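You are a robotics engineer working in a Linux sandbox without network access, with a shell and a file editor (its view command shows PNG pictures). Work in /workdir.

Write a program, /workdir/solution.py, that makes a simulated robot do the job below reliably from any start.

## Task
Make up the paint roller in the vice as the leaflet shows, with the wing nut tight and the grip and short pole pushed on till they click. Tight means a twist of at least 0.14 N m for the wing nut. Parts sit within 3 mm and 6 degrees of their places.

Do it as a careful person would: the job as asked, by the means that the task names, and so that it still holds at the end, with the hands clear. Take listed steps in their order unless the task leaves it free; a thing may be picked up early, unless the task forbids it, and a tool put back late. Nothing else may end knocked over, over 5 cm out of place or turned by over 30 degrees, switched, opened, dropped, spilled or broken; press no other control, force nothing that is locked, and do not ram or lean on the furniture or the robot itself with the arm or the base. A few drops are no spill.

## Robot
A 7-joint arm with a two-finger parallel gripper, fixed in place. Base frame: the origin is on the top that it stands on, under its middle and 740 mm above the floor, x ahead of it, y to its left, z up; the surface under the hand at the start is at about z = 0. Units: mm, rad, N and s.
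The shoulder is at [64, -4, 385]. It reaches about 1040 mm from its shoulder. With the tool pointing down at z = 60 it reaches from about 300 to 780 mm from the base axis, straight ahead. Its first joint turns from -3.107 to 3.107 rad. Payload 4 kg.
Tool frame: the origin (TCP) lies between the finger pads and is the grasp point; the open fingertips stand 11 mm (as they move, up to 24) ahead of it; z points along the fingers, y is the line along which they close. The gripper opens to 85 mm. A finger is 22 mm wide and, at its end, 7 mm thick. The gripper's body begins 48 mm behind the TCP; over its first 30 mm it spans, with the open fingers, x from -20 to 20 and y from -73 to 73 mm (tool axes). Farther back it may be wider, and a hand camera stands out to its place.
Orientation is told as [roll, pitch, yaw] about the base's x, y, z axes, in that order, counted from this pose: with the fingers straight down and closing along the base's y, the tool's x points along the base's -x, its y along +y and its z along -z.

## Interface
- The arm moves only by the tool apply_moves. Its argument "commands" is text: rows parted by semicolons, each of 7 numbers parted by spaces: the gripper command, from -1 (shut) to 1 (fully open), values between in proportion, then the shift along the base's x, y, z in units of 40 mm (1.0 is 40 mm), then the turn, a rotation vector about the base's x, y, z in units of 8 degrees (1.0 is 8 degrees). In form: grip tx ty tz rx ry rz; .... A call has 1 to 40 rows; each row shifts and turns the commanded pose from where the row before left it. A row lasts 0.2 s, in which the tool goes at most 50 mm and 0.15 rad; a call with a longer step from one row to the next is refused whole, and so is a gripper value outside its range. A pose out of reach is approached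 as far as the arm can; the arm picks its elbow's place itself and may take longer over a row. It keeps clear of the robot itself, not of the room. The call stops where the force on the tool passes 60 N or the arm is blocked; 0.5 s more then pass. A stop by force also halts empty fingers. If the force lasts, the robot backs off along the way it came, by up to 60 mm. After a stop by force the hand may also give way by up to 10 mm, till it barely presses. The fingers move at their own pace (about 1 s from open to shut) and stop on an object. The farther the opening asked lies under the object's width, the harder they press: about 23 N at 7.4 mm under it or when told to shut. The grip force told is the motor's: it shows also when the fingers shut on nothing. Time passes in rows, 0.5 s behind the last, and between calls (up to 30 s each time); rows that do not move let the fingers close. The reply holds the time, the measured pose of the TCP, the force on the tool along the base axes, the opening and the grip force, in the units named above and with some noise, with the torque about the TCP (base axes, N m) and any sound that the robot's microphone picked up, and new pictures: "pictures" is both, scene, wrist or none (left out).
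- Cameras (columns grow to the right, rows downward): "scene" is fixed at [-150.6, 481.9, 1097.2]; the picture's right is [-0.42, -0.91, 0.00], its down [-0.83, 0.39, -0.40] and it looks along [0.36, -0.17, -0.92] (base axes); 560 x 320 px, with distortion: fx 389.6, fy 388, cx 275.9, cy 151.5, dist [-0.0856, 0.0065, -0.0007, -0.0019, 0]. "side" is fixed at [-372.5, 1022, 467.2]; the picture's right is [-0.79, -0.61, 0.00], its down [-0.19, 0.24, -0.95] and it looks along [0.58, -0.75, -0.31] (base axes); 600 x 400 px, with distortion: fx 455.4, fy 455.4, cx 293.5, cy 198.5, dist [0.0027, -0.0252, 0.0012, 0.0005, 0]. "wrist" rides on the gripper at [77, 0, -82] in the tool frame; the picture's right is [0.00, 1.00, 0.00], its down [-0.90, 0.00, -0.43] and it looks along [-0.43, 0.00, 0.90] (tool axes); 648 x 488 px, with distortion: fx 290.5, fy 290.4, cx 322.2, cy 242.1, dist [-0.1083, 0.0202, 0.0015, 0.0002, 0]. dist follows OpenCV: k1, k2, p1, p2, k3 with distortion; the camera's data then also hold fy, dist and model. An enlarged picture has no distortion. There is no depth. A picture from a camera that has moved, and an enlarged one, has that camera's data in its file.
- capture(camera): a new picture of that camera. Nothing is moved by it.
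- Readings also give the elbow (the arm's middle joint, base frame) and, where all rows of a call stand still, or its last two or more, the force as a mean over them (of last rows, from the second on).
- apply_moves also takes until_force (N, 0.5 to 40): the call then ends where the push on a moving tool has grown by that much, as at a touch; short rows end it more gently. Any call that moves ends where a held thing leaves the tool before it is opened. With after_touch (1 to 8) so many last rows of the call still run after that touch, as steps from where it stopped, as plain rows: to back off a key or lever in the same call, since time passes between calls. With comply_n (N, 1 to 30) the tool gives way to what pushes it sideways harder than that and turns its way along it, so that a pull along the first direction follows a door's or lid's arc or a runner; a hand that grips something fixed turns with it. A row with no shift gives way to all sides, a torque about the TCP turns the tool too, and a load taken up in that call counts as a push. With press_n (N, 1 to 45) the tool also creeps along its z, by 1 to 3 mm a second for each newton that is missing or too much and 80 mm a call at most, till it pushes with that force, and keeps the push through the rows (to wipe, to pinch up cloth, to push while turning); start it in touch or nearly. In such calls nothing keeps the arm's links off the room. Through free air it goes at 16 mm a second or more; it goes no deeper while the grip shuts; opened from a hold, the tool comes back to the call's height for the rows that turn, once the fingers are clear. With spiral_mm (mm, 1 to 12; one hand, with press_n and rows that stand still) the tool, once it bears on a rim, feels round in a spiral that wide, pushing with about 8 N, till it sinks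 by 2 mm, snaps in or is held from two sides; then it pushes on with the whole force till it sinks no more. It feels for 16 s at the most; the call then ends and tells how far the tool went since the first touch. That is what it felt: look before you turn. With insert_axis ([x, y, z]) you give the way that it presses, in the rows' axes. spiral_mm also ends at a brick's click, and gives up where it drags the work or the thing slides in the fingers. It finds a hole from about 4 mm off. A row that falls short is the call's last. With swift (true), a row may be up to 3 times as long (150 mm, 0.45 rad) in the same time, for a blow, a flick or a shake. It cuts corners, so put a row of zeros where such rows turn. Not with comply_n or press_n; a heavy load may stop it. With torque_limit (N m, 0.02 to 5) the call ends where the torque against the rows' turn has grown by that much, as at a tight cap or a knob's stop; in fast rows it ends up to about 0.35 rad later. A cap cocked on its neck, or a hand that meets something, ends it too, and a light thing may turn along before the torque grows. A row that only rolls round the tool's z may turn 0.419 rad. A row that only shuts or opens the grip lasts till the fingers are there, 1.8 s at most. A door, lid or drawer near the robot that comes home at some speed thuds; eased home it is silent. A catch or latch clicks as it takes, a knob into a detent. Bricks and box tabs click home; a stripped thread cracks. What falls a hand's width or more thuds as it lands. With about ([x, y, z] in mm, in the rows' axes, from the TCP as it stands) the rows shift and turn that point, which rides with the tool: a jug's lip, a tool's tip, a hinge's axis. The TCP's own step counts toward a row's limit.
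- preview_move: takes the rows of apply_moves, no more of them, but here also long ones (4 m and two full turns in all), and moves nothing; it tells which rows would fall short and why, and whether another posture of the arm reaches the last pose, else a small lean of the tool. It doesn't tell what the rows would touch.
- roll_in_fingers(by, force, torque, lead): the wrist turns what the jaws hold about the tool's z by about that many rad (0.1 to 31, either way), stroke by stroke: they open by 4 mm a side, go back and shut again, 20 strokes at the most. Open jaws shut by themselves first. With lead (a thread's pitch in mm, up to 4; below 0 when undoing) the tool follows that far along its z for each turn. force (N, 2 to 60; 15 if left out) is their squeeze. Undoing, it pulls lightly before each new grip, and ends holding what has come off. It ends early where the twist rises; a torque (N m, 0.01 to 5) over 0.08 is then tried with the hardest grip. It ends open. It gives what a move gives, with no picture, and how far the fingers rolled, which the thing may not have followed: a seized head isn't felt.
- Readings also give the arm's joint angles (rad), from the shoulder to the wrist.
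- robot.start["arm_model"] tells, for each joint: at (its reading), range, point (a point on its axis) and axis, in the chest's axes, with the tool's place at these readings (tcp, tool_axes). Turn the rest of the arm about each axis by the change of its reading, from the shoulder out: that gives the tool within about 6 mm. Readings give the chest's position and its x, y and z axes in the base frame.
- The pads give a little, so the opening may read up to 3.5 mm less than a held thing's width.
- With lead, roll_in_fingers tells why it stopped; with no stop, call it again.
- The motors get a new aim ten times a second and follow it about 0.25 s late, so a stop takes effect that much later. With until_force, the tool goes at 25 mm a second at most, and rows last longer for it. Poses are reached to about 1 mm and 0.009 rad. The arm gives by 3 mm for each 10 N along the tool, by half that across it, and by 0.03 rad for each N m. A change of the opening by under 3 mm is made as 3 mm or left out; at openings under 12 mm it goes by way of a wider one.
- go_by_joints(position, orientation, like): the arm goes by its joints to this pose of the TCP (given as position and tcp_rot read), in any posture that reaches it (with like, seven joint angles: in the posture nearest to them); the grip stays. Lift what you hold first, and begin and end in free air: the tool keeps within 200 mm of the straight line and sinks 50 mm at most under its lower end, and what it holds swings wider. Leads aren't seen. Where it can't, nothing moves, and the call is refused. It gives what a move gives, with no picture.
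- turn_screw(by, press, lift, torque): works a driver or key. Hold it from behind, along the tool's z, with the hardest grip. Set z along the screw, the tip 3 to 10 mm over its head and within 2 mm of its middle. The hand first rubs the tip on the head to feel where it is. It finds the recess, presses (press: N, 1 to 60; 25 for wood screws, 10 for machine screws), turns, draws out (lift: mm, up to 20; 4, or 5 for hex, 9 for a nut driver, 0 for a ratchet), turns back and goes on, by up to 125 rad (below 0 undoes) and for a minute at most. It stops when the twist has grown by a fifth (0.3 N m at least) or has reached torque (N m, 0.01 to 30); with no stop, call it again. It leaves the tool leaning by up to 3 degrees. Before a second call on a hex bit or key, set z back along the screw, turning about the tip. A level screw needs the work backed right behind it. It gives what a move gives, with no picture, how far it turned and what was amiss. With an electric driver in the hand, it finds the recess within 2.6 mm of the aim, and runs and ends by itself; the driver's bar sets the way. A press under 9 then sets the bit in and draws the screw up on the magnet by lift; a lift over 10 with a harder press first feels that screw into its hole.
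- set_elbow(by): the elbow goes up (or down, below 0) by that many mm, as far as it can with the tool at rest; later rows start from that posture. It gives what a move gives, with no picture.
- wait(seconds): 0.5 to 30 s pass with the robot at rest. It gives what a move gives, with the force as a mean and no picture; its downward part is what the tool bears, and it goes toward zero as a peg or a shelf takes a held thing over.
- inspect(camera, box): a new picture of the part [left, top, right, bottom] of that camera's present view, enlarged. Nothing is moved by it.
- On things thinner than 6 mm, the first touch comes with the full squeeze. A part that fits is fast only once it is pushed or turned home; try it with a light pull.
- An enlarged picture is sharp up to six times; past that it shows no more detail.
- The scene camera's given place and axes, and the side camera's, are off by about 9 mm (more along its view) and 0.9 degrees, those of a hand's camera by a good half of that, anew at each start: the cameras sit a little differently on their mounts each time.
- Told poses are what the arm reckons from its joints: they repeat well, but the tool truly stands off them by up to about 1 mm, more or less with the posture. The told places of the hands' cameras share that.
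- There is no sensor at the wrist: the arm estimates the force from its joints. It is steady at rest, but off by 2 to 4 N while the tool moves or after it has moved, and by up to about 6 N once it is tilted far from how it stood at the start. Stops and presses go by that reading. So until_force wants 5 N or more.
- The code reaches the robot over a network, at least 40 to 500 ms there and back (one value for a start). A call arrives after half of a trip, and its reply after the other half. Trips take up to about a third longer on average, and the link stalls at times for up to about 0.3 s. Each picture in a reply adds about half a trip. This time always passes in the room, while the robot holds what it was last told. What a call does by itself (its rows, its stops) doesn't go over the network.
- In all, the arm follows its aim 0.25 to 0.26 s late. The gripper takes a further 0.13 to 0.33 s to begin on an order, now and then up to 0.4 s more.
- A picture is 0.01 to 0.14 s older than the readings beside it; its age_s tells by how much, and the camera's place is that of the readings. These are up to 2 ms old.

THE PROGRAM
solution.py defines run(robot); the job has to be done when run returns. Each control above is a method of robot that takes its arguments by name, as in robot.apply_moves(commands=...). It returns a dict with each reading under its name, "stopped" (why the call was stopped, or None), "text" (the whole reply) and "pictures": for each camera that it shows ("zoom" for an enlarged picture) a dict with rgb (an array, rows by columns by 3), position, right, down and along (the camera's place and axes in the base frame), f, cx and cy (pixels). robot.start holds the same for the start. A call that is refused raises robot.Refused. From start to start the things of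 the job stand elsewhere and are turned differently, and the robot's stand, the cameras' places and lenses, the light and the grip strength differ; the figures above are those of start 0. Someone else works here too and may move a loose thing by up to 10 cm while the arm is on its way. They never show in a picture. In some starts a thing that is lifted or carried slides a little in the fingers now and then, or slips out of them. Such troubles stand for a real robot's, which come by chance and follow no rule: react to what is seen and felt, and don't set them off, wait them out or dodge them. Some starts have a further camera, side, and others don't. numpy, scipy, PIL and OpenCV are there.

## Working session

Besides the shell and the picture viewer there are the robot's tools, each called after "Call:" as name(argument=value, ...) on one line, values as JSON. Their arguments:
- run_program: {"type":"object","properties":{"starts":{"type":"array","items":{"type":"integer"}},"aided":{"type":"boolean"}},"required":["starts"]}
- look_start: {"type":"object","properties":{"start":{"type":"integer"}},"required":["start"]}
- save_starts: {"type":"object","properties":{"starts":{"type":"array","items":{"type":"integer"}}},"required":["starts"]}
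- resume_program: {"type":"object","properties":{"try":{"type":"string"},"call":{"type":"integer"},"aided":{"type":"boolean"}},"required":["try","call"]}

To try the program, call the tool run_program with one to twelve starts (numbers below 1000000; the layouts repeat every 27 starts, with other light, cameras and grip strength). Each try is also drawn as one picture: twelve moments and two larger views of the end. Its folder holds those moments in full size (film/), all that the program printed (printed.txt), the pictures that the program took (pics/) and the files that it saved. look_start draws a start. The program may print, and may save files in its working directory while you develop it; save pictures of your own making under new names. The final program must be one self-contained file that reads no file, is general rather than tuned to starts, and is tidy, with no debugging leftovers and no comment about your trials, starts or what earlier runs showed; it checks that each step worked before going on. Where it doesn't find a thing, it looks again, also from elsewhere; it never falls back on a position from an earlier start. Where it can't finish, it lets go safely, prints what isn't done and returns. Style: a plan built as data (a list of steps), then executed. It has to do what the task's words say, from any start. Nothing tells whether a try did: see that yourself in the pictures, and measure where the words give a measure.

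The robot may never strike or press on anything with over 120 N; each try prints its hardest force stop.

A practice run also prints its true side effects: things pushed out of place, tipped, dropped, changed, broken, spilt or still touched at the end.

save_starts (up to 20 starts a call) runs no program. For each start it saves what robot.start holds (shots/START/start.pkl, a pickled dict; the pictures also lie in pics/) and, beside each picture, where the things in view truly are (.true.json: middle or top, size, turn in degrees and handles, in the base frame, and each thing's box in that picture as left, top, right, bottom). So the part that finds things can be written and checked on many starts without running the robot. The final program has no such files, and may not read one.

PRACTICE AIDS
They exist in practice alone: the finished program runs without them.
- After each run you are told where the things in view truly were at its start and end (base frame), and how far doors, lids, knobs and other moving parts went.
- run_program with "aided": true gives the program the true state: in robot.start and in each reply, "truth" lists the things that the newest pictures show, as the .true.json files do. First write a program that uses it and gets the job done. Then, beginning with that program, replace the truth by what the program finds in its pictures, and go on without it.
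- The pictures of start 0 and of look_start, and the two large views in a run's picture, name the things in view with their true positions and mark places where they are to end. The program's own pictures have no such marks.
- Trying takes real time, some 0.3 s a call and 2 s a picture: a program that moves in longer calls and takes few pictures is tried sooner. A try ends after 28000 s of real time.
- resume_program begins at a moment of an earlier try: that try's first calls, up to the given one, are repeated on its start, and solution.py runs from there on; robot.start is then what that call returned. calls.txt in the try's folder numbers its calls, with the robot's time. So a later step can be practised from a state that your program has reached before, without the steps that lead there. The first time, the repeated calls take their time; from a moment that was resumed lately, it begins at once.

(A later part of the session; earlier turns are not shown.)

```bash
cd /workdir && cat src/k_work* src/z_plan*; cat dev/tail_common.py; cat dev/build.py
```

```text
# ---------------------------------------------------------------- the work

TOUCH = 6.0
SEARCH = [0 * X] + [radius * heading(eighth * np.pi / 4) for radius in (1.4, 2.8) for eighth in (2, 6, 0, 4, 1, 5, 3, 7)]
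SLIPS = ring(5, 8) + ring(10, 8)[1:] + [pitch * UP for pitch in (0.12, -0.12, 0.25, -0.25, 0.4, -0.4)]
NUT_HOME = 232.0
NUT_BOSS = Grasp(frame_at(28 * UP, TOOL_DOWN), 14.0, 0.0)


class Job:
    """The steps of the job. Each raises Failed where it did not work, and can be begun again after recover()."""

    def __init__(self, robot):
        self.scene = Scene(robot)
        self.arm, self.eyes, self.things = self.scene.arm, self.scene.eyes, self.scene.things
        self.planner, self.attempt = Planner(self.scene), 0
        self.part = self.grasp = self.was = self.aside = None
        self.way_out, self.clicked = [], set()

    def hold(self, part, grasp):
        self.part, self.grasp = part, grasp
        self.arm.load = part.body.at(inverse(grasp.tool))

    def expect_hold(self):
        if abs(self.arm.width - self.grasp.width) > 4:
            raise Failed(f"the {self.part.name} is not in the fingers as it was")

    def let_go(self, frame):
        """Leave the held part, which is at this frame, and draw back."""
        self.arm.relax()
        self.arm.set_opening(max(self.arm.width, self.grasp.width) + WIDER)
        self.things[self.part.name] = self.part.body.at(frame)
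        self.grasp = self.arm.load = None
        self.draw_back()

    def draw_back(self):
        """Follow the way out, whose last frame is the nearest, into free air."""
        while self.way_out:
            self.arm.move(self.way_out.pop(), 6.0)

    def lower(self, *frames):
        """Come down gently through these frames; a touch short of one is a failure."""
        arm = self.arm
        for frame in frames:
            self.way_out.append(arm.aim)
            rest = 6 * unit((frame - arm.aim)[:3, 3]) * (frame is frames[-1])
            for _ in range(3):
                if arm.feel(shifted(frame, -rest), TOUCH, 3.0) and rest.any():
                    arm.steer(shifted(frame, -rest))
                    arm.feel(shifted(arm.aim, rest), TOUCH, 1.5)
                if length(arm.measured[:3, 3] - frame[:3, 3]) < 2.5:
                    break
            else:
                raise Failed("something is in the hand's way")

    def level_nut(self, nut, near):
        """Roll the nut, which lies on one wing, level: with a fingertip on each wing."""
        tip = out_of(near, (-np.clip(80 * near[2, 0], -8, 8), 0, fingertip(22)))
        pressing = shifted(near, out_of(nut, 11 * UP) - UP - tip)
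        self.arm.set_opening(22)
        self.lower(near, shifted(pressing, 12 * UP))
        for _ in range(3):
            self.arm.feel(pressing, TOUCH, 1.0)
            note("level", (self.arm.measured - pressing)[:3, 3], self.arm.force)
            if (self.arm.measured - pressing)[2, 3] < 3.8:
                break
        self.arm.move(shifted(pressing, 8 * UP), 1.5)
        self.draw_back()

    def take(self, part, dearest):
        arm, (grasp, route) = self.arm, self.planner.fetching(part, dearest)
        note("take", part.name, inverse(grasp.tool)[:3, 2:].T, (route.way[0] - route.way[2])[:3, 3], route.cost)
        arm.set_opening(grasp.width + WIDER)
        arm.travel(route)
        for _ in range(3):
            arm.rows([], 2)
            moved, rolled = self.scene.confirm(part)
            above, near, there, raised, away = moved @ route.way
            if not rolled:
                break
            self.level_nut(moved @ self.things[part.name].frame, near)
            arm.set_opening(grasp.width + WIDER)
        else:
            raise Failed(f"the {part.name} does not stay level")
        arm.move(above)
        self.lower(near, there)
        arm.set_opening(0)
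        note("shut", self.arm.width, into(there, self.arm.measured[:3, 3]), self.arm.force)
        if abs(arm.width - grasp.width) > 4:
            arm.set_opening(max(arm.width, grasp.width) + WIDER)
            self.draw_back()
            del self.things[part.name]
            raise Failed(f"the fingers did not shut on the {part.name}")
        del self.things[part.name]
        self.hold(part, grasp)
        self.was, self.way_out = there @ inverse(grasp.tool), [away, raised]
        self.draw_back()
        self.expect_hold()

    def in_fingers(self, view, tool):
        """The held part as a view shows it, how well, and its move from where it was thought, about the pads."""
        load, others, roll = self.arm.load, self.scene.others(), 0.08 if self.part.winged else 0.01
        pads = tool @ frame_at((0, 0, fingertip(self.grasp.width) - 8))
        thought = inverse(pads) @ tool @ load.frame

        def fitted(slip, give):
            start = load.at(pads @ frame_at((slip[0], 0, slip[1]), turn(slip[2] * Y)) @ thought)
            body, score = fit(start, [view], (give, 0.5, give, roll, 0.07, roll), (5, 3, 2, 1.2, 0.8), others, pads)
            return body, score, inverse(pads) @ body.frame @ inverse(thought)

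        firm = fitted(0 * X, 0.5)
        stayed = length(firm[2][:3, 3]) < 1.8
        if stayed and firm[1] > 0.6:
            return firm
        slipped = best_of(fitted(slip, 2) for slip in SLIPS)
        return firm if stayed and firm[1] > slipped[1] - 0.04 else slipped

    def look_in_hand(self):
        """See how the part lies in the fingers, and how far aside its rod is; tells whether the part lay as thought."""
        self.arm.rows([], 2)
        self.expect_hold()
        part, bench = self.part, self.scene.bench
        mouth = out_of(bench, part.seat[:3, 3] + part.out * part.run)
        view = self.eyes.zoom(np.r_[out_of(self.arm.measured, skin(self.arm.load)[:, :3]), [mouth]], 12)
        tool = self.eyes.tool_at(view)
        body, score, change = self.in_fingers(view, tool)
        rod = self.things[GRIP.name] if part is POLE else Body((SHANK if part is GRIP else AXLE,), 1.0, bench)
        seen, clear = fit(rod, [view], (2, 0, 0, 0, 0, 0), (3, 2, 1), [body, *self.scene.others("wire", GRIP.name)], view.frame)
        self.aside = (seen.frame - rod.frame)[:3, 3] * (clear > 0.35)
        note("in hand", self.part.name, change[:3, 3], np.degrees(turn_between(np.eye(3), change[:3, :3])), self.aside, round(clear, 2), score)
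        show([view], body, seen)
        if score < 0.3:
            raise Failed(f"the {part.name} does not show in the fingers as it should")
        self.hold(part, replace(self.grasp, tool=inverse(body.frame) @ tool))
        return length(change[:3, 3]) + 30 * length(turn_between(np.eye(3), change[:3, :3])) < 4

    def bring(self, part, dearest):
        """Carry the held part before its rod; gives the way on from there, as the part's frames."""
        for _ in range(3):
            route = self.planner.mounting(part, self.grasp)
            if not route or route.cost > dearest:
                raise Failed(f"the {part.name} cannot be mounted as it is held")
            way = route.way @ self.arm.load.frame
            note("bring", route.cost, way[1][:3, 3])
            self.arm.travel(route)
            if self.look_in_hand():
                return way
        raise Failed(f"the {part.name} keeps moving in the fingers")

    def press_on(self, home, out):
        """Lead the held part along its rod, giving way to chamfers, till it gets no farther; gives how far from home."""
        arm, ahead = self.arm, [np.inf, np.inf, np.inf]
        while True:
            ahead.append((arm.measured @ arm.load.frame - home)[:3, 3] @ out)
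            note("   press", ahead[-1], arm.force, into(home, (arm.measured @ arm.load.frame)[:3, 3]))
            if ahead[-1] < 1 or ahead[-1] > ahead[-3] - 0.4:
                return ahead[-1]
            arm.feel(shifted(arm.aim, -(ahead[-1] + 1.5) * out), TOUCH, 1.5)
            self.expect_hold()

    def thread(self, part, home):
        """Lead the held part along its rod to this frame; where it catches, feel round for the way on."""
        arm, out = self.arm, self.scene.bench[:3, :3] @ part.out
        ahead = part.run + 6 - (home - self.scene.bench @ part.seat)[:3, 3] @ out
        for offset in SEARCH:
            arm.steer(shifted(home, ahead * out + self.aside + home[:3, :3] @ offset) @ self.grasp.tool)
            ahead = self.press_on(home, out)
            note("thread", offset, ahead)
            if ahead < 3.5:
                return
            ahead += 6
            arm.move(shifted(arm.aim, 6 * out), 2.0)
            self.look_in_hand()
        raise Failed(f"the {part.name} does not go onto its rod")

    def click(self, part):
        """Push the held part on till it clicks."""
        arm, out = self.arm, self.scene.bench[:3, :3] @ part.out
        for _ in range(16):
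            if "snap" in arm.heard or "click" in arm.heard:
                return self.clicked.add(part)
            arm.move(shifted(arm.aim, -1.5 * out))
            note("push", arm.force, arm.measured[:3, 3])
        raise Failed(f"the {part.name} does not click")

    def sits(self, part):
        """Look whether a part is in its place."""
        off = self.scene.look_at_rod(part, self.attempt)
        if abs(off) < 3 and (part in self.clicked or not part.clicks):
            self.scene.mounted.append(part)
        return part in self.scene.mounted

    def mount(self, part):
        """Fetch a part from wherever it is now, and put it in its place."""
        scene, dearest = self.scene, 6.0 + self.attempt
        if self.part is part and (part.name not in self.things or scene.way_off_rod(part) is not None) and self.sits(part):
            return
        if part.name not in self.things:
            scene.take_stock(scene.look_over(6, turned=0.4 * self.attempt))
        if part.name not in self.things:
            raise Failed(f"the {part.name} is not to be found")
        self.take(part, dearest)
        self.clicked.discard(part)
        start, home, away = self.bring(part, dearest) @ self.grasp.tool
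        self.way_out, self.arm.heard = [start], ""
        self.thread(part, home @ self.arm.load.frame)
        if part.clicks:
            self.click(part)
        self.way_out = [away]
        self.let_go(scene.bench @ part.seat)
        if not self.sits(part):
            raise Failed(f"the {part.name} does not sit in its place")

    def tighten(self):
        """Turn the wing nut down by half turns, till it stops."""
        arm, axle = self.arm, self.scene.bench
        if self.attempt and self.scene.look_at_rod(NUT, self.attempt) == np.inf:
            raise Failed("the wing nut does not show on the axle")
        nut = into(axle, self.things[NUT.name].frame[:3, 3])[2]
        wings = bearing(self.things[NUT.name].frame[:, 0]) - bearing(axle[:, 0])
        tools = spun(axle @ frame_at(nut * UP), wings + vec(0, np.pi)) @ NUT_BOSS.tool
        route = arm.choose((0, [shifted(tool, 60 * UP), tool, spun(tool, np.pi / 2), spun(tool, np.pi)]) for tool in tools)
        if not route:
            raise Failed("the hand cannot get at the wing nut")
        arm.set_opening(48)
        arm.travel(route)
        self.lower(route.way[1])
        start = arm.aim
        for stroke in range(20):
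            start = shifted(start, -0.5 * UP * (nut - 0.5 * stroke > NUT_HOME))
            arm.set_opening(0)
            if abs(arm.width - NUT_BOSS.width) > 4:
                raise Failed("the wing nut is not between the fingers")
            tight = self.twist(start)
            arm.relax()
            arm.set_opening(48)
            if tight:
                self.way_out = [shifted(arm.aim, 60 * UP)]
                self.draw_back()
                break
            arm.rows(spun(start, np.linspace(np.pi, 0, 10)))
            arm.expect_arrival()
        else:
            raise Failed("the wing nut does not get tight")
        if abs(NUT.seat[2, 3] + self.scene.look_at_rod(NUT, self.attempt) - NUT_HOME) > 3:
            raise Failed("the wing nut is not down on the hub")

    def twist(self, start):
        """Half a turn clockwise from this frame of the tool; tells whether the nut came tight on the way."""
        arm = self.arm
        free = arm.reply["wrist_torque"][2]
        for _ in range(6):
            done = np.arccos(np.clip(arm.aim[:3, 0] @ start[:3, 0], -1, 1))
            if arm.rows(spun(start, np.arange(np.pi, done, -0.05)[::-1]), torque_limit=0.3):
                note("stroke", arm.reply["wrist_torque"][2] - free, arm.force)
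                return False
            for _ in range(8):
                arm.rows([spun(arm.aim, 0.025)])
                note("nip", arm.reply["wrist_torque"][2] - free, arm.width)
                if arm.reply["wrist_torque"][2] - free > 0.55:
                    return True
        raise Failed("the wing nut does not turn freely")

    def put_down(self):
        route = self.planner.putting_down(self.part, self.grasp, self.was)
        if not route:
            raise Failed(f"there is no place to put the {self.part.name} down")
        above, near, there, raised, _ = route.way
        self.arm.travel(route)
        self.lower(raised)
        for _ in range(2):
            self.arm.feel(shifted(there, -2 * UP), TOUCH, 1.5)
        self.way_out.append(near)
        self.let_go(there @ self.arm.load.frame)

    def recover(self):
        """Get into free air with empty fingers."""
        if self.grasp:
            self.arm.set_opening(0)
        if self.arm.width < (9 if self.way_out else 2):
            self.grasp = self.arm.load = None
        if self.grasp is None and self.arm.opening == 0:
            self.arm.set_opening(self.arm.width + 34)
        self.draw_back()
        if self.grasp:
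            self.put_down()

    def withdraw(self):
        """Take the hand well up, clear of everything."""
        self.arm.set_opening(85)
        place = self.arm.robot.start["position"] if self.scene.bench is None else self.scene.bench[:3, 3]
        self.eyes.face(vec(*place[:2], 100), 450, 0.1, bearing(-vec(*place)))


# ---------------------------------------------------------------- the plan

@dataclass(frozen=True)
class Step:
    words: str
    do: callable
    attempts: int = 8


PLAN = [
    Step("find the vice", lambda job: job.scene.find_vice(), 2),
    Step("find the parts", lambda job: job.scene.survey(), 3),
    Step("measure the roller's wire", lambda job: job.scene.measure_wire(), 2),
    Step("put the spacer on the axle", lambda job: job.mount(SPACER)),
    Step("put the lower hub on the axle", lambda job: job.mount(LOWER_HUB)),
    Step("put the sleeve on the lower hub", lambda job: job.mount(SLEEVE)),
    Step("put the upper hub in the sleeve", lambda job: job.mount(UPPER_HUB)),
    Step("put the wing nut on the axle", lambda job: job.mount(NUT)),
    Step("tighten the wing nut", Job.tighten),
    Step("push the grip on till it clicks", lambda job: job.mount(GRIP)),
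    Step("push the pole in till it clicks", lambda job: job.mount(POLE)),
]
LAST_STEP = Step("let go and take the hand clear", Job.withdraw, 3)


def carry_out(step, job):
    """Try a step till it has worked; tells whether it has."""
    for job.attempt in range(step.attempts):
        try:
            job.recover()
            step.do(job)
            return True
        except (Failed, ValueError, IndexError, cv2.error) as trouble:
            note(traceback.format_exc() if not isinstance(trouble, Failed) else "")
            print(f"Trouble, trying to {step.words}: {trouble}.")
    return False


def run(robot):
    job = Job(robot)
    left = list(itertools.dropwhile(lambda step: carry_out(step, job), PLAN))
    if not carry_out(LAST_STEP, job):
        left.append(LAST_STEP)
    print("Not done: " + "; ".join(step.words for step in left) + "." if left else "The roller is made up.")


# ---- development only
import time, pickle, base64, traceback, builtins
np.set_printoptions(precision=2, suppress=True, linewidth=220)
T0 = time.time(); SHOWN = [0]; CALLS = [0]; NOTED = [None]; LOG = open('log.txt', 'w')
def note(*things):
    NOTED[0] = [t for t in things if isinstance(t, (str, float))]
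    builtins.print(f"[{time.time()-T0:.0f}s c{CALLS[0]}]", *[round(float(t), 2) if isinstance(t, (float, np.floating)) else str(t).replace('\n', '') for t in things], file=LOG, flush=True)
def print(*things):
    builtins.print(*things); note(*things)
def show(views, *bodies):
    ims = []
    for v in views:
        im = v.rgb[:, :, ::-1].copy()
        for b in bodies:
            p, d = b.edges(v.eye); sh = v.shows(p, [b])
            for u in v.project(p[sh]): cv2.circle(im, (int(u[0]*16), int(u[1]*16)), 20, (0, 255, 0), -1, cv2.LINE_AA, 4)
        ims.append(cv2.resize(im, (648, 488)))
    SHOWN[0] += 1
    cv2.imwrite(f"show{SHOWN[0]:03d}.jpg", np.hstack(ims))
    pickle.dump(dict(views=[dict(rgb=v.rgb, frame=v.frame, lens=v.lens, dist=v.dist, hand=v.hand) for v in views], frame=bodies[0].frame, name=NOTED[0], tool=JOB[0].arm.measured, things={k: b.frame for k, b in JOB[0].things.items()}, truth=JOB[0].arm.robot.now, load=JOB[0].arm.load and JOB[0].arm.load.frame), open(f"show{SHOWN[0]:03d}.pkl", "wb"))
    word = {'spacer': 'spacer', 'lower hub': 'hub', 'upper hub': 'hub', 'sleeve': 'sleeve', 'wing nut': 'nut', 'grip': 'grip', 'pole': 'pole'}.get(NOTED[0][1] if len(NOTED[0]) > 1 else '', '?')
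    builtins.print("          show", SHOWN[0], bodies[0].middle, [(t['centre'], t['yaw'], t['tilt']) for t in JOB[0].arm.robot.now if word in t['name'] and length(vec(*t['centre']) - bodies[0].middle) < 40], file=LOG, flush=True)
class Spy:
    def __init__(s, robot): s.r = robot; s.start = robot.start; s.Refused = robot.Refused; s.now = []
    def __getattr__(s, name):
        f = getattr(s.r, name)
        def call(**kw):
            r = f(**kw)
            CALLS[0] += name != 'preview_move'
            if r.get('pictures'): s.now = r.get('truth') or []
            if r.get('stopped') or r.get('heard'): note('   ', name, (r.get('stopped') or '')[:70], r.get('heard'), r.get('position'), r.get('contact_force'))
            return r
        return call
JOB = [None]; STATE = None
KNOWN = dict(vice=VICE, wire=WIRE, room=ROOM, leaflet=LEAFLET, **{p.name: p.body for p in PARTS}, **{p.name + ' cradles': cradles_at(p.cradles) for p in PARTS if p.cradles})
def dump(job, number):
    st = dict(job.arm.robot.start); st['pictures'] = {'wrist': dict(st['pictures']['wrist'], rgb=None)}
    pickle.dump(dict(start=st, number=number, calls=CALLS[0], bench=job.scene.bench, mounted=[p.name for p in job.scene.mounted], mount=job.eyes.mount, places=job.eyes.places,
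                     things={k: b.frame if k in KNOWN else [(s.outline, s.high[2]) for s in b.solids] for k, b in job.things.items()}, aim=job.arm.aim, opening=job.arm.opening), open(f'state{number}.pkl', 'wb'))
real_carry_out = carry_out
def carry_out(step, job):
    number = (PLAN + [LAST_STEP]).index(step)
    if STATE and number < STATE['number'] or number >= STOP: return True
    dump(job, number); note('==== step', number, step.words, 't', job.arm.reply['t'])
    return real_carry_out(step, job)
RealJob, real_run, STOP = Job, run, 99
def Job(robot):
    if STATE:
        now = robot.start; robot.start = STATE['start']; robot.start['pictures']['wrist']['rgb'] = np.zeros((488, 648, 3), np.uint8)
    job = JOB[0] = RealJob(robot)
    if STATE:
        CALLS[0] = STATE['calls']; job.arm.reply = now if 'position' in now else robot.r.wait(seconds=0.5); CALLS[0] += 'position' not in now
        job.arm.aim, job.arm.opening = STATE['aim'], STATE['opening']; job.things.clear()
        job.things.update({k: KNOWN[k].at(f) if k in KNOWN else Body(tuple(Slab(o, 0, h) for o, h in f), frame=np.eye(4)) for k, f in STATE['things'].items()})
        job.scene.bench, job.scene.mounted = STATE['bench'], [p for n in STATE['mounted'] for p in PARTS if p.name == n]
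        job.eyes.mount, job.eyes.places = STATE['mount'], STATE['places']
    return job
def run(robot):
    try: real_run(Spy(robot))
    except Exception: note(traceback.format_exc()); raise
    note('end t', JOB[0].arm.reply['t'])
DROPS = 0
real_hop, real_bring, TO_DROP = Arm.hop, RealJob.bring, [None, False]
def bring(self, part, dearest):
    TO_DROP[1] = True
    try: return real_bring(self, part, dearest)
    finally: TO_DROP[1] = False
def hop(self, q, frame=None, splits=3):
    if TO_DROP[0] is None:
        import random
        rng = random.Random(time.time()); TO_DROP[0] = rng.sample(DROPPABLE, DROPS); note('to drop', TO_DROP[0])
    if TO_DROP[1] and JOB[0].part.name in TO_DROP[0] and (frame is not None or np.random.random() < 0.4):
        TO_DROP[0].remove(JOB[0].part.name)
        real_hop(self, self.joints + np.random.uniform(0.1, 0.9) * (q - self.joints))
        self.call('apply_moves', commands='; '.join([f'{min(1, (self.width + 16) / 42.5 - 1):.3f} 0 0 0 0 0 0'] * 6))
        note('DROPPED', JOB[0].part.name, self.measured[:3, 3])
        raise Failed('dropped for practice')
    real_hop(self, q, frame, splits)
Arm.hop, RealJob.bring = hop, bring
DROPPABLE = [p.name for p in PARTS]
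"""build.py [RUN STEP [STOP]] | final"""
import sys,glob,pickle,base64,re
src=''.join(open(f).read() for f in sorted(glob.glob('/workdir/src/*.py')))
if sys.argv[1:]==['final']:
    src=''.join(l for l in src.splitlines(True) if not re.match(r'\s*(note|show)\(',l))
else:
    src+=open('/workdir/dev/tail_common.py').read()
    if len(sys.argv)>2:
        raw=open(f'/workdir/runs/{sys.argv[1]}/state{sys.argv[2]}.pkl','rb').read()
        src+=f'STATE = pickle.loads(base64.b64decode({base64.b64encode(raw)!r}))\n'; print('call',pickle.loads(raw)['calls'])
    if len(sys.argv)>3: src+=f'STOP = {sys.argv[3]}\n'
import os
if os.environ.get('EXTRA'): src+=os.environ['EXTRA']+'\n'
open('/workdir/solution.py','w').write(src); compile(src,'s','exec')
```

```bash
cd /workdir && python3 dev/build.py && cat dev/t46.py dev/st.py dev/sv.py dev/lib.py dev/sub.py dev/rep.py; ls runs | tail -30; ls shots
```

```text
exec(open('dev/st.py').read())
class Done(Exception): pass
for run in sorted(glob.glob('runs/02[45]_*')):
    S=pickle.load(open(run+'/state0.pkl','rb')); S['start']['pictures']['wrist']['rgb']=np.zeros((488,648,3),np.uint8)
    job=Job(Fake(S['start'])); arm=job.arm
    def travel(route):
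        ends=np.array([arm.joints,route.posture])
        print(run,arm.joints,arm.link_gap(ends),[(lambda p:None if p is None else len(p))(arm.path_to(route.posture,165)) for k in range(3)]); raise Done
    arm.travel=travel
    place=out_of(pickle.load(open(run+'/state2.pkl','rb'))['bench'],(0,-40,15))
    try: job.eyes.face(place,450,.1,bearing(-place))
    except Done: pass
exec(open('dev/opt.py').read())
def note(*a): print(*a)
def show(*a): pass
class Fake:
    def __init__(s,st): s.start=st
KNOWN = dict(vice=VICE, wire=WIRE, room=ROOM, leaflet=LEAFLET, **{p.name: p.body for p in PARTS}, **{p.name + ' cradles': cradles_at(p.cradles) for p in PARTS if p.cradles})
def state(run,n):
    S=pickle.load(open(f'runs/{run}/state{n}.pkl','rb')); S['start']['pictures']['wrist']['rgb']=np.zeros((488,648,3),np.uint8)
    job=Job(Fake(S['start'])); job.things.clear()
    job.things.update({k: KNOWN[k].at(f) if k in KNOWN else Body(tuple(Slab(o, 0, h) for o, h in f), frame=np.eye(4)) for k, f in S['things'].items()})
    job.scene.bench, job.scene.mounted = S['bench'], [p for n in S['mounted'] for p in PARTS if p.name == n]
    job.eyes.mount, job.eyes.places = S['mount'], S['places']
    return job
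def plot(job,out='/workdir/pics/m.png',extra=()):
    im=np.full((1000,1000,3),255,np.uint8); o=job.scene.bench[:3,3]
    for k,b in [*job.things.items(),('stand',STAND),*extra]:
        if k=='room' or not b.solids: continue
        for p in replace(b,step=2.).edges(b.frame[:3,3]+5000*UP)[0]:
            cv2.circle(im,(int(500+p[0]-o[0]),int(500-p[1]+o[1])),1,(0,0,255) if k=='clutter' else (0,0,0),-1)
    if out: cv2.imwrite(out,im)
    return im
lean=lambda g:round(np.degrees(np.arctan2(-g.tool[0,2],-g.tool[2,2])))
exec(open('dev/st.py').read())
import os
def note(*a): pass
def survey(run,first=None,count=10,n=2):
    """job at state n, and the look-over views"""
    job=state(run,n); cam=job.eyes.camera
    first=pickle.load(open(f'runs/{run}/state1.pkl','rb'))['calls'] if first is None else first
    fs=[f for f in sorted(glob.glob(f'runs/{run}/pics/*_wrist.png')) if int(os.path.basename(f)[:3])>first][:count]
    V=[]
    for f in fs:
        v=View(load(f),job.eyes.mount); b=hand_balls(85); b=b[b[:,2]>-80]
        v.hand=np.c_[out_of(v.told@inverse(cam),b[:,:3]),b[:,3]+1]; V.append(v)
    return job,V
def topmap(job,V): return Map(V,job.scene.bench,[STAND,COLUMN,*job.scene.named('vice','room','leaflet')])
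def tone_im(t):
    l,a,b=t[...,0],t[...,1],t[...,2]; g=l-(a-b)/3; 
    return np.clip(np.exp(np.stack([g-b,g,g+a],-1))*150,0,255).astype(np.uint8)
import sys,glob,json,pickle,time
src=''.join(open(f).read() for f in sorted(glob.glob('/workdir/src/*.py')))
exec(compile(src,'all','exec'))
np.set_printoptions(precision=2,suppress=True,linewidth=200)
def load(f):
    d=json.load(open(f[:-4]+'.json')); d['rgb']=cv2.imread(f)[:,:,::-1].copy(); return d
def overlay(v,bodies,others=(),s=1):
    im=cv2.resize(v.rgb[:,:,::-1].copy(),None,fx=s,fy=s,interpolation=cv2.INTER_CUBIC)
    for b in bodies:
        p,d=b.edges(v.eye); sh=v.shows(p,[b,*others])
        for u in (v.project(p[sh])+.5)*s-.5: cv2.circle(im,(int(u[0]*16),int(u[1]*16)),20,(0,255,0),-1,cv2.LINE_AA,4)
    return im
def sheet(ims,n,w,out='/workdir/pics/m.png'):
    h=int(w*ims[0].shape[0]/ims[0].shape[1]); ims=[cv2.resize(i,(w,h),interpolation=cv2.INTER_AREA) for i in ims]
    while len(ims)%n: ims.append(ims[0]*0)
    cv2.imwrite(out,np.vstack([np.hstack(ims[i:i+n]) for i in range(0,len(ims),n)]))
def views_of(f):
    d=pickle.load(open(f,'rb')); out=[]
    for v in d['views']:
        T=v['told']; K=v['lens']
        out.append(View(dict(rgb=v['rgb'],position=T[:3,3],right=T[:3,0],down=T[:3,1],along=T[:3,2],f=K[0,0],fy=K[1,1],cx=K[0,2],cy=K[1,2],dist=v['dist']),hand=v['hand']))
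    return d,out
SURV={int(f.split('start')[1].split('/')[0]):f for f in sorted(glob.glob('/workdir/runs/*/survey.pkl'))}
def sub(p,a,b):
    p='/workdir/src/'+p+'.py' if '/' not in p else p
    s=open(p).read(); assert s.count(a)==1,(p,a,s.count(a)); open(p,'w').write(s.replace(a,b))
"""rep.py RUN: a short report of each try of a run"""
import sys,glob,re
for d in sorted(glob.glob(f'/workdir/runs/{sys.argv[1]}_start*'),key=lambda d:int(d.split('start')[1])):
    L=open(d+'/log.txt').read().splitlines(); out=[]; last=lambda l:float(re.findall(r'-?[\d.]+',l)[-1])
    ex=[l for l in L if '] examine' in l]; th=[l for l in L if '] thread' in l]
    low=lambda w:min([last(l) for l in L if '] '+w in l] or [9])
    steps=[]; 
    for l in L:
        if '==== step' in l: steps.append(0)
        if '] thread' in l: steps[-1]+=1
    print(d.split('/')[-1],L[-1][:40],'examines',len(ex),'threads',[s for s in steps if s],'min confirm',low('confirm'),'hand',low('in hand'),'seat',low('seat'),'nip',[l.split()[3] for l in L if '] nip' in l][-1:])
    for l in L:
        if re.search(r'DROPPED|Trouble|Not done|refused|Traceback|Error|thud|pop|level|crack|force on the tool passed|blocked',l): print('     ',l[:190])
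021_start2
022_start0
022_start2
022_start3
022_start4
023_start3
024_start1
024_start10
024_start11
024_start12
024_start13
024_start3
024_start30
024_start5
024_start6
024_start7
024_start8
024_start9
025_start27
025_start28
025_start29
025_start31
025_start32
025_start33
025_start34
025_start35
025_start36
025_start37
025_start38
025_start40
0
1
10
11
12
13
2
3
4
5
6
7
8
9
```

```bash
cd /workdir && time python3 dev/t46.py; python3 dev/rep.py 025
```

```text
runs/024_start1 [ 0.3   0.27 -0.41  1.49  0.11  1.41  2.42] [25. 25.] [2, 2, 2]
runs/024_start10 [-0.5   0.43 -1.14  1.52  0.39  1.45  2.48] [25. 25.] [2, 2, 2]
runs/024_start11 [ 1.63  0.33 -0.03  1.47  0.01  1.35  1.49] [-47.03  25.  ] [2, 2, 2]
runs/024_start12 [ 1.41  0.32  0.06  1.4  -0.02  1.42  1.79] [-28.77  25.  ] [2, 2, 2]
runs/024_start13 [-0.55  0.44 -1.25  1.36  0.42  1.62  2.49] [25. 25.] [2, 2, 2]
runs/024_start3 [ 0.25  0.48 -0.43  1.28  0.2   1.43  2.48] [25. 25.] [2, 2, 2]
runs/024_start30 [ 0.92  0.26  0.07  1.39 -0.02  1.49  2.29] [16.71 25.  ] [2, 2, 2]
runs/024_start5 [-0.02  0.31 -0.66  1.61  0.19  1.29  2.47] [25. 25.] [2, 2, 2]
runs/024_start6 [ 0.28  0.31 -0.39  1.39  0.12  1.46  2.48] [25. 25.] [2, 2, 2]
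runs/024_start7 [-0.02  0.51 -0.7   1.18  0.32  1.56  2.52] [25. 25.] [2, 2, 2]
runs/024_start8 [ 1.27  0.34 -0.1   1.51  0.03  1.29  1.77] [-8.96 25.  ] [2, 2, 2]
runs/024_start9 [ 2.16 -0.7   1.44  1.61  0.7   1.62  2.42] [25. 25.] [2, 2, 2]
runs/025_start27 [ 0.78  0.26 -0.09  1.46  0.02  1.42  2.28] [25. 25.] [2, 2, 2]
runs/025_start28 [-0.6   0.4  -1.04  1.59  0.35  1.35  2.65] [25. 25.] [2, 2, 2]
runs/025_start29 [ 1.49  0.13 -0.03  1.52  0.01  1.49  1.62] [-41.08  25.  ] [3, 3, 3]
runs/025_start31 [-0.04  0.25  0.55  1.59 -0.13  1.33 -2.54] [25. 25.] [2, 2, 2]
runs/025_start32 [ 0.39  0.26 -0.38  1.4   0.1   1.5   2.38] [25. 25.] [2, 2, 2]
runs/025_start33 [ 1.15  0.33 -0.11  1.52  0.04  1.29  1.88] [ 3.4 25. ] [2, 2, 2]
runs/025_start34 [ 1.08  0.28  0.12  1.33 -0.04  1.52  2.18] [ 3.11 25.  ] [2, 2, 2]
runs/025_start35 [ 1.64  0.21 -0.23  1.61  0.05  1.33  1.26] [-42.33  25.  ] [None, None, None]
runs/025_start36 [ 1.29  0.24 -0.09  1.51  0.02  1.39  1.76] [-22.25  25.  ] [2, 2, 2]
runs/025_start37 [ 0.67  0.24 -0.1   1.36  0.02  1.54  2.38] [25. 25.] [2, 2, 2]
runs/025_start38 [ 1.31  0.1  -0.01  1.51  0.    1.52  1.83] [-19.21  25.  ] [3, 3, 3]
runs/025_start40 [ 1.51  0.14 -0.02  1.57  0.    1.43  1.61] [-42.23  25.  ] [2, 2, 2]
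025_start27 [2539s c959] end t 2521.9 examines 84 threads [1, 1] min confirm 0.55 hand 0.8 seat 0.13 nip []
      [697s c139]     apply_moves  thud [181.6, 503.1, 266.7] [-1.4, -1.4, -1.3]
      [697s c139] DROPPED spacer [181.6 503.1 266.7]
      [697s c139] Trouble, trying to put the spacer on the axle: dropped for practice.
      [1241s c340]     apply_moves  thud [260.8, 456.5, 414.4] [0.4, 0.4, 0.8]
      [1241s c340] DROPPED sleeve [260.8 456.5 414.4]
      [1241s c340] Trouble, trying to put the sleeve on the lower hub: dropped for practice.
      [1524s c427] Trouble, trying to put the sleeve on the lower hub: the sleeve is not to be found.
      [1781s c515] Trouble, trying to put the sleeve on the lower hub: the sleeve is not to be found.
      [1977s c601] Trouble, trying to put the sleeve on the lower hub: the sleeve is not to be found.
      [2173s c688] Trouble, trying to put the sleeve on the lower hub: the sleeve is not to be found.
      [2290s c778] Trouble, trying to put the sleeve on the lower hub: the sleeve is not to be found.
      [2424s c865] Trouble, trying to put the sleeve on the lower hub: the sleeve is not to be found.
      [2536s c955] Trouble, trying to put the sleeve on the lower hub: the sleeve is not to be found.
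      [2539s c959] Not done: put the sleeve on the lower hub; put the upper hub in the sleeve; put the wing nut on the axle; tighten the wing nut; push the grip on till it clicks; push the pole in
025_start28 [2137s c589] end t 1756.9 examines 48 threads [1, 1, 1] min confirm 0.13 hand 0.48 seat 0.14 nip []
      [1056s c226] Trouble, trying to put the lower hub on the axle: the lower hub is no longer where it was seen.
      [1794s c423]     apply_moves  thud [445.0, 126.0, 371.6] [-1.6, 1.5, 0.8]
      [1794s c423] DROPPED sleeve [445.  126.  371.6]
      [1794s c423] Trouble, trying to put the sleeve on the lower hub: dropped for practice.
      [2131s c584] Trouble, trying to put the upper hub in the sleeve: the hand cannot get at the upper hub.
      [2132s c584] Trouble, trying to put the upper hub in the sleeve: the hand cannot get at the upper hub.
      [2132s c584] Trouble, trying to put the upper hub in the sleeve: the hand cannot get at the upper hub.
      [2132s c584] Trouble, trying to put the upper hub in the sleeve: the hand cannot get at the upper hub.
      [2133s c584] Trouble, trying to put the upper hub in the sleeve: the hand cannot get at the upper hub.
      [2133s c584] Trouble, trying to put the upper hub in the sleeve: the hand cannot get at the upper hub.
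      [2134s c584] Trouble, trying to put the upper hub in the sleeve: the hand cannot get at the upper hub.
      [2134s c584] Trouble, trying to put the upper hub in the sleeve: the hand cannot get at the upper hub.
      [2137s c589] Not done: put the upper hub in the sleeve; put the wing nut on the axle; tighten the wing nut; push the grip on till it clicks; push the pole in till it clicks.
025_start29 [1780s c610] end t 1729.9 examines 15 threads [1, 1, 1, 1, 1] min confirm 0.54 hand 0.54 seat 0.15 nip ['0.59']
      [685s c134] hop refused [ 0.77  0.34 -0.21  2.3  -1.17  0.65 -0.83] [ 0.94  0.53 -0.27  1.91 -1.55 -0.1  -1.29] [ 99.5 385.6 270. ] [313.17 560.38 283.81]
      [771s c181]     apply_moves  thud [228.1, 545.4, 187.1] [-1.6, -1.5, 0.2]
      [771s c181] DROPPED lower hub [228.1 545.4 187.1]
      [771s c181] Trouble, trying to put the lower hub on the axle: dropped for practice.
      [1582s c556]     apply_moves  thud [313.1, 275.7, 202.4] [-1.3, 0.1, 2.0]
      [1582s c556] DROPPED grip [313.1 275.7 202.4]
      [1582s c556] Trouble, trying to push the grip on till it clicks: dropped for practice.
      [1738s c605] Trouble, trying to push the grip on till it clicks: the hand cannot get at the grip.
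      [1745s c605] Trouble, trying to push the grip on till it clicks: the hand cannot get at the grip.
      [1752s c605] Trouble, trying to push the grip on till it clicks: the hand cannot get at the grip.
      [1758s c605] Trouble, trying to push the grip on till it clicks: the hand cannot get at the grip.
      [1762s c605] Trouble, trying to push the grip on till it clicks: the hand cannot get at the grip.
      [1768s c605] Trouble, trying to push the grip on till it clicks: the hand cannot get at the grip.
      [1773s c605] Trouble, trying to push the grip on till it clicks: the hand cannot get at the grip.
      [1780s c610] Not done: push the grip on till it clicks; push the pole in till it clicks.
025_start31 [1921s c773] end t 2083.4 examines 18 threads [1, 1, 1, 1, 1, 1, 1] min confirm 0.54 hand 0.47 seat 0.23 nip ['0.77']
      [744s c157]     apply_moves  thud [445.5, 194.6, 143.3] [-0.4, 1.4, 0.0]
      [744s c157] DROPPED spacer [445.5 194.6 143.3]
      [744s c157] Trouble, trying to put the spacer on the axle: dropped for practice.
      [1180s c280]     apply_moves  thud [355.5, 77.9, 205.7] [-0.3, 1.2, 0.7]
      [1353s c392]     apply_moves  thud [242.6, 181.0, 140.4] [-2.3, -0.1, -1.5]
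      [1353s c392] DROPPED upper hub [242.6 181.  140.4]
      [1353s c392] Trouble, trying to put the upper hub in the sleeve: dropped for practice.
025_start32 [3021s c1117] end t 3489.6 examines 113 threads [1, 1] min confirm 0.62 hand 0.85 seat 0.18 nip []
      [830s c225]     apply_moves  thud [298.6, 472.8, 366.2] [1.3, 0.8, -0.6]
      [830s c225] DROPPED sleeve [298.6 472.8 366.2]
      [830s c225] Trouble, trying to put the sleeve on the lower hub: dropped for practice.
      [1432s c354] Trouble, trying to put the sleeve on the lower hub: the sleeve is not to be found.
      [1884s c478] Trouble, trying to put the sleeve on the lower hub: the sleeve is not to be found.
      [2146s c595] Trouble, trying to put the sleeve on the lower hub: the sleeve is not to be found.
      [2389s c722] Trouble, trying to put the sleeve on the lower hub: the sleeve is not to be found.
      [2602s c858] Trouble, trying to put the sleeve on the lower hub: the sleeve is not to be found.
      [2807s c987] Trouble, trying to put the sleeve on the lower hub: the sleeve is not to be found.
      [3016s c1112] Trouble, trying to put the sleeve on the lower hub: the sleeve is not to be found.
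      [3021s c1117] Not done: put the sleeve on the lower hub; put the upper hub in the sleeve; put the wing nut on the axle; tighten the wing nut; push the grip on till it clicks; push the pole i
025_start33 [2071s c777] end t 2039.4 examines 21 threads [1, 1, 1, 1, 1, 1, 1] min confirm 0.52 hand 0.47 seat 0.08 nip ['0.57']
      [709s c136]     apply_moves  thud [28.6, 504.1, 148.5] [-0.4, 0.7, -3.3]
      [709s c136] DROPPED spacer [ 28.6 504.1 148.5]
      [709s c136] Trouble, trying to put the spacer on the axle: dropped for practice.
      [1235s c286] Trouble, trying to put the lower hub on the axle: a move ended early: stopped in row 7: the held thing left the tool; the commanded pose is now the measured one.
      [1974s c694]     apply_moves  thud, thud [213.6, 71.6, 192.0] [-1.1, 0.6, -0.5]
      [1974s c694] DROPPED pole [213.6  71.6 192. ]
      [1974s c694] Trouble, trying to push the pole in till it clicks: dropped for practice.
025_start34 [2207s c828] end t 2217.9 examines 25 threads [1, 1, 1, 1] min confirm 0.17 hand 0.47 seat 0.19 nip []
      [861s c177] Trouble, trying to put the lower hub on the axle: the lower hub is not in the fingers as it was.
      [966s c254]     apply_moves  thud [394.2, 423.8, 282.0] [-0.6, -0.2, -1.5]
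      [966s c254] DROPPED sleeve [394.2 423.8 282. ]
      [966s c254] Trouble, trying to put the sleeve on the lower hub: dropped for practice.
      [1488s c428]     apply_moves  thud [301.5, 436.1, 327.0] [1.0, -0.3, 0.4]
      [1488s c428] DROPPED wing nut [301.5 436.1 327. ]
      [1488s c428] Trouble, trying to put the wing nut on the axle: dropped for practice.
      [1513s c443] Trouble, trying to put the wing nut on the axle: the wing nut is no longer where it was seen.
      [1933s c555] level [-0.4  -0.04  3.88] [0.5 0.5 0.6]
      [1933s c556] level [-0.1   0.76  3.98] [0.7 0.5 0.9]
      [1934s c557] level [0.   1.16 3.98] [0.16 0.32 5.57]
      [1941s c573] level [-0.18  0.26  3.79] [ 0.8 -0.4  0.1]
      [1949s c589] level [0.01 0.84 4.21] [ 0.4 -1.5  1.1]
      [1949s c590] level [0.01 0.94 4.21] [-0.05 -1.03  5.44]
      [1950s c591] level [0.01 0.94 4.21] [-0.05 -0.98  5.44]
      [1952s c596] Trouble, trying to put the wing nut on the axle: the wing nut does not stay level.
      [1961s c608] level [-0.6   1.22  3.87] [-0.05 -0.4   6.07]
      [1962s c609] level [-0.5   1.52  3.87] [-0.24 -1.01  6.  ]
      [1962s c610] level [-0.5   1.52  3.87] [-0.22 -0.98  5.92]
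      [1969s c626] level [-0.09 -0.2   3.93] [ 0.6 -1.5  1.5]
      [1970s c627] level [0.01 0.5  4.03] [ 0.49 -2.81  6.28]
      [1970s c628] level [0.01 0.5  4.03] [ 0.49 -2.78  6.21]
      [1978s c644] level [0.23 0.19 3.97] [ 0.4 -0.9  0.5]
      [1979s c645] level [0.33 0.49 3.97] [ 0.14 -2.63  5.21]
      [1979s c646] level [0.33 0.49 3.97] [ 0.13 -2.61  5.31]
      [1982s c651] Trouble, trying to put the wing nut on the axle: the wing nut does not stay level.
      [1991s c665] level [0.09 0.2  3.88] [ 0.  -0.9  1.7]
      [1992s c666] level [0.09 0.1  3.88] [-0.74 -0.49  6.12]
      [1992s c667] level [0.09 0.1  3.88] [-0.73 -0.47  6.09]
      [2000s c683] level [0.46 0.13 3.99] [0.4 0.1 1.6]
      [2000s c684] level [ 0.16 -0.07  3.99] [ 1.  -0.3  1.1]
      [2001s c685] level [0.36 0.63 3.69] [ 0.15 -2.17  6.22]
      [2008s c701] level [ 0.1  -0.35  4.04] [0.3 0.2 1.3]
      [2009s c702] level [0.3  0.45 3.94] [-0.39 -1.73  5.69]
      [2009s c703] level [0.3  0.45 3.94] [-0.37 -1.69  5.62]
      [2011s c708] Trouble, trying to put the wing nut on the axle: the wing nut does not stay level.
      [2020s c722] level [-0.3  -0.38  3.86] [ 0.6 -0.2  1.7]
      [2021s c723] level [-0.3  -0.28  3.86] [ 0.4 -0.4  2.3]
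      [2021s c724] level [0.2  0.32 3.86] [ 0.6 -1.3  1.8]
      [2028s c740] level [0.26 0.64 3.99] [-1.08 -1.9   3.29]
      [2028s c741] level [0.26 0.64 3.99] [-1.06 -1.89  3.39]
      [2029s c742] level [0.26 0.64 3.99] [-1.07 -1.89  3.38]
      [2032s c749] Trouble, trying to put the wing nut on the axle: the wing nut is no longer where it was seen.
      [2200s c823] Trouble, trying to put the wing nut on the axle: the hand cannot get at the wing nut.
      [2201s c823] Trouble, trying to put the wing nut on the axle: the hand cannot get at the wing nut.
      [2207s c828] Not done: put the wing nut on the axle; tighten the wing nut; push the grip on till it clicks; push the pole in till it clicks.
025_start35 [2405s c831] end t 2342.5 examines 77 threads [1, 1] min confirm 0.57 hand 0.76 seat 0.12 nip []
      [1s c0] Trouble, trying to find the vice: there is no free way for the arm.
      [654s c137] hop refused [ 0.94  0.71  0.04  1.66  1.98 -0.24  1.38] [ 1.07  0.7  -0.21  1.61  1.53  0.5   1.21] [431.4 576.2 242.3] [420.45 612.61 295.57]
      [767s c224]     apply_moves  thud [362.3, 472.0, 416.5] [0.2, 0.2, -1.7]
      [767s c224] DROPPED sleeve [362.3 472.  416.5]
      [767s c224] Trouble, trying to put the sleeve on the lower hub: dropped for practice.
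      [1160s c314] Trouble, trying to put the sleeve on the lower hub: the sleeve is not to be found.
      [1487s c400] Trouble, trying to put the sleeve on the lower hub: the sleeve is not to be found.
      [1790s c487] Trouble, trying to put the sleeve on the lower hub: the sleeve is not to be found.
      [1963s c572] Trouble, trying to put the sleeve on the lower hub: the sleeve is not to be found.
      [2145s c659] Trouble, trying to put the sleeve on the lower hub: the sleeve is not to be found.
      [2265s c741] Trouble, trying to put the sleeve on the lower hub: the sleeve is not to be found.
      [2401s c826] Trouble, trying to put the sleeve on the lower hub: the sleeve is not to be found.
      [2405s c831] Not done: put the sleeve on the lower hub; put the upper hub in the sleeve; put the wing nut on the axle; tighten the wing nut; push the grip on till it clicks; push the pole in
025_start36 [1327s c425] end t 1050.3 examines 10 threads [1, 1, 1, 1] min confirm 0.19 hand 0.48 seat 0.31 nip []
      [899s c299] DROPPED wing nut [272.9 505.9  93.9]
      [899s c299] Trouble, trying to put the wing nut on the axle: dropped for practice.
      [928s c313] Trouble, trying to put the wing nut on the axle: the wing nut is no longer where it was seen.
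      [953s c323] Trouble, trying to put the wing nut on the axle: the wing nut is no longer where it was seen.
      [978s c333] Trouble, trying to put the wing nut on the axle: the wing nut is no longer where it was seen.
      [1002s c344] Trouble, trying to put the wing nut on the axle: the wing nut is no longer where it was seen.
      [1026s c354] Trouble, trying to put the wing nut on the axle: the wing nut is no longer where it was seen.
      [1318s c418] Trouble, trying to put the wing nut on the axle: the hand cannot get at the wing nut.
      [1319s c418] Trouble, trying to put the wing nut on the axle: the hand cannot get at the wing nut.
      [1327s c425] Not done: put the wing nut on the axle; tighten the wing nut; push the grip on till it clicks; push the pole in till it clicks.
025_start37 [1694s c534] end t 1389.0 examines 17 threads [1, 1, 1, 1] min confirm 0.14 hand 0.53 seat 0.31 nip []
      [719s c129] Trouble, trying to put the spacer on the axle: the spacer is no longer where it was seen.
      [1365s c393] Trouble, trying to put the wing nut on the axle: the wing nut cannot be mounted as it is held.
      [1382s c398] hop refused [ 0.21  0.67  0.16  1.72  1.66 -0.11 -1.39] [ 0.58  0.84  0.06  1.39  0.97  0.72 -2.01] [739.6  83.1 257.3] [727.91 203.79 246.25]
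      [1402s c429] level [0.48 0.36 4.03] [ 0.7 -0.5  0.8]
      [1403s c430] level [0.38 0.66 4.03] [0.7 0.  1.3]
      [1404s c431] level [0.48 0.76 4.03] [1.4 0.5 1. ]
      [1411s c446] level [-1.09 -0.15  3.82] [-0.2 -0.5  0.5]
      [1411s c447] level [-0.89  0.05  3.82] [0.1 0.1 2. ]
      [1412s c448] level [-1.09  0.25  3.82] [0.9 0.5 1.1]
      [1419s c463] level [-0.04  0.36  3.84] [ 1.3 -0.4  0.1]
      [1420s c464] level [-0.14  0.56  3.84] [1.1 0.9 0.3]
      [1420s c465] level [-0.04  0.56  3.84] [1.5 0.  2.3]
      [1422s c470] Trouble, trying to put the wing nut on the axle: the wing nut does not stay level.
      [1430s c476] Trouble, trying to put the wing nut on the axle: the wing nut is no longer where it was seen.
      [1676s c528] Trouble, trying to put the wing nut on the axle: the hand cannot get at the wing nut.
      [1678s c528] Trouble, trying to put the wing nut on the axle: the hand cannot get at the wing nut.
      [1680s c528] Trouble, trying to put the wing nut on the axle: the hand cannot get at the wing nut.
      [1683s c528] Trouble, trying to put the wing nut on the axle: the hand cannot get at the wing nut.
      [1685s c528] Trouble, trying to put the wing nut on the axle: the hand cannot get at the wing nut.
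      [1694s c534] Not done: put the wing nut on the axle; tighten the wing nut; push the grip on till it clicks; push the pole in till it clicks.
025_start38 [1523s c666] end t 1871.8 examines 10 threads [1, 1, 1, 1, 1, 1, 1] min confirm 0.59 hand 0.52 seat 0.1 nip ['0.75']
      [767s c176] hop refused [ 0.92  1.2  -0.02  1.09 -0.78  1.09 -0.99] [1.19 0.79 0.05 0.73 0.03 1.71 0.19] [262.8 603.5  90.3] [307.87 530.66 388.53]
      [1153s c465]     apply_moves  thud [262.4, 240.4, 188.0] [1.5, -0.7, -0.5]
      [1153s c465] DROPPED grip [262.4 240.4 188. ]
      [1153s c465] Trouble, trying to push the grip on till it clicks: dropped for practice.
      [1379s c577]     apply_moves  thud [319.9, 16.8, 181.1] [0.5, 0.1, 0.7]
      [1379s c577] DROPPED pole [319.9  16.8 181.1]
      [1379s c577] Trouble, trying to push the pole in till it clicks: dropped for practice.
025_start40 [1889s c588] end t 1563.7 examines 24 threads [1, 1, 1, 1] min confirm 0.03 hand 0.47 seat 0.11 nip []
      [694s c124] Trouble, trying to put the spacer on the axle: the spacer is no longer where it was seen.
      [1086s c226]     apply_moves  thud [308.2, 477.9, 132.1] [0.6, -0.7, 1.0]
      [1086s c226] DROPPED spacer [308.2 477.9 132.1]
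      [1086s c226] Trouble, trying to put the spacer on the axle: dropped for practice.
      [1114s c241] Trouble, trying to put the spacer on the axle: the spacer is no longer where it was seen.
      [1692s c508]     apply_moves  thud [328.0, 401.4, 301.0] [1.3, -0.4, 1.2]
      [1692s c508] DROPPED wing nut [328.  401.4 301. ]
      [1692s c508] Trouble, trying to put the wing nut on the axle: dropped for practice.
      [1714s c524] Trouble, trying to put the wing nut on the axle: the wing nut is no longer where it was seen.
      [1735s c534] Trouble, trying to put the wing nut on the axle: the wing nut is no longer where it was seen.
      [1874s c583] Trouble, trying to put the wing nut on the axle: the hand cannot get at the wing nut.
      [1877s c583] Trouble, trying to put the wing nut on the axle: the hand cannot get at the wing nut.
      [1879s c583] Trouble, trying to put the wing nut on the axle: the hand cannot get at the wing nut.
      [1881s c583] Trouble, trying to put the wing nut on the axle: the hand cannot get at the wing nut.
      [1884s c583] Trouble, trying to put the wing nut on the axle: the hand cannot get at the wing nut.
      [1889s c588] Not done: put the wing nut on the axle; tighten the wing nut; push the grip on till it clicks; push the pole in till it clicks.
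real	0m6.568s
user	0m6.357s
sys	0m0.145s
```

View /workdir/start0/pics/000_side.png

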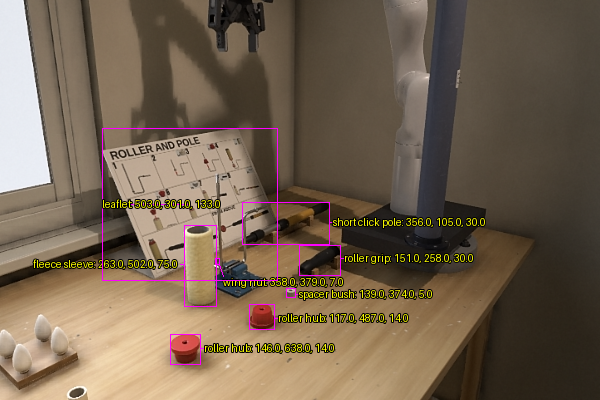

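```bash
cd /workdir && ls runs/025_start35 | head -20; ls runs/025_start35/film; ls pics | head -50
```

```text
calls.txt
film
film.png
log.txt
pics
printed.txt
show001.jpg
show001.pkl
show002.jpg
show002.pkl
show003.jpg
show003.pkl
show004.jpg
show004.pkl
show005.jpg
show005.pkl
show006.jpg
show006.pkl
show007.jpg
show007.pkl
00_0s.png
01_55s.png
02_139s.png
03_244s.png
04_358s.png
05_558s.png
06_771s.png
07_1140s.png
08_1346s.png
09_1665s.png
10_1950s.png
11_2343s.png
all_scene0.png
all_scene1.png
all_wrist0.png
all_wrist1.png
m.png
m1.png
m2.png
```

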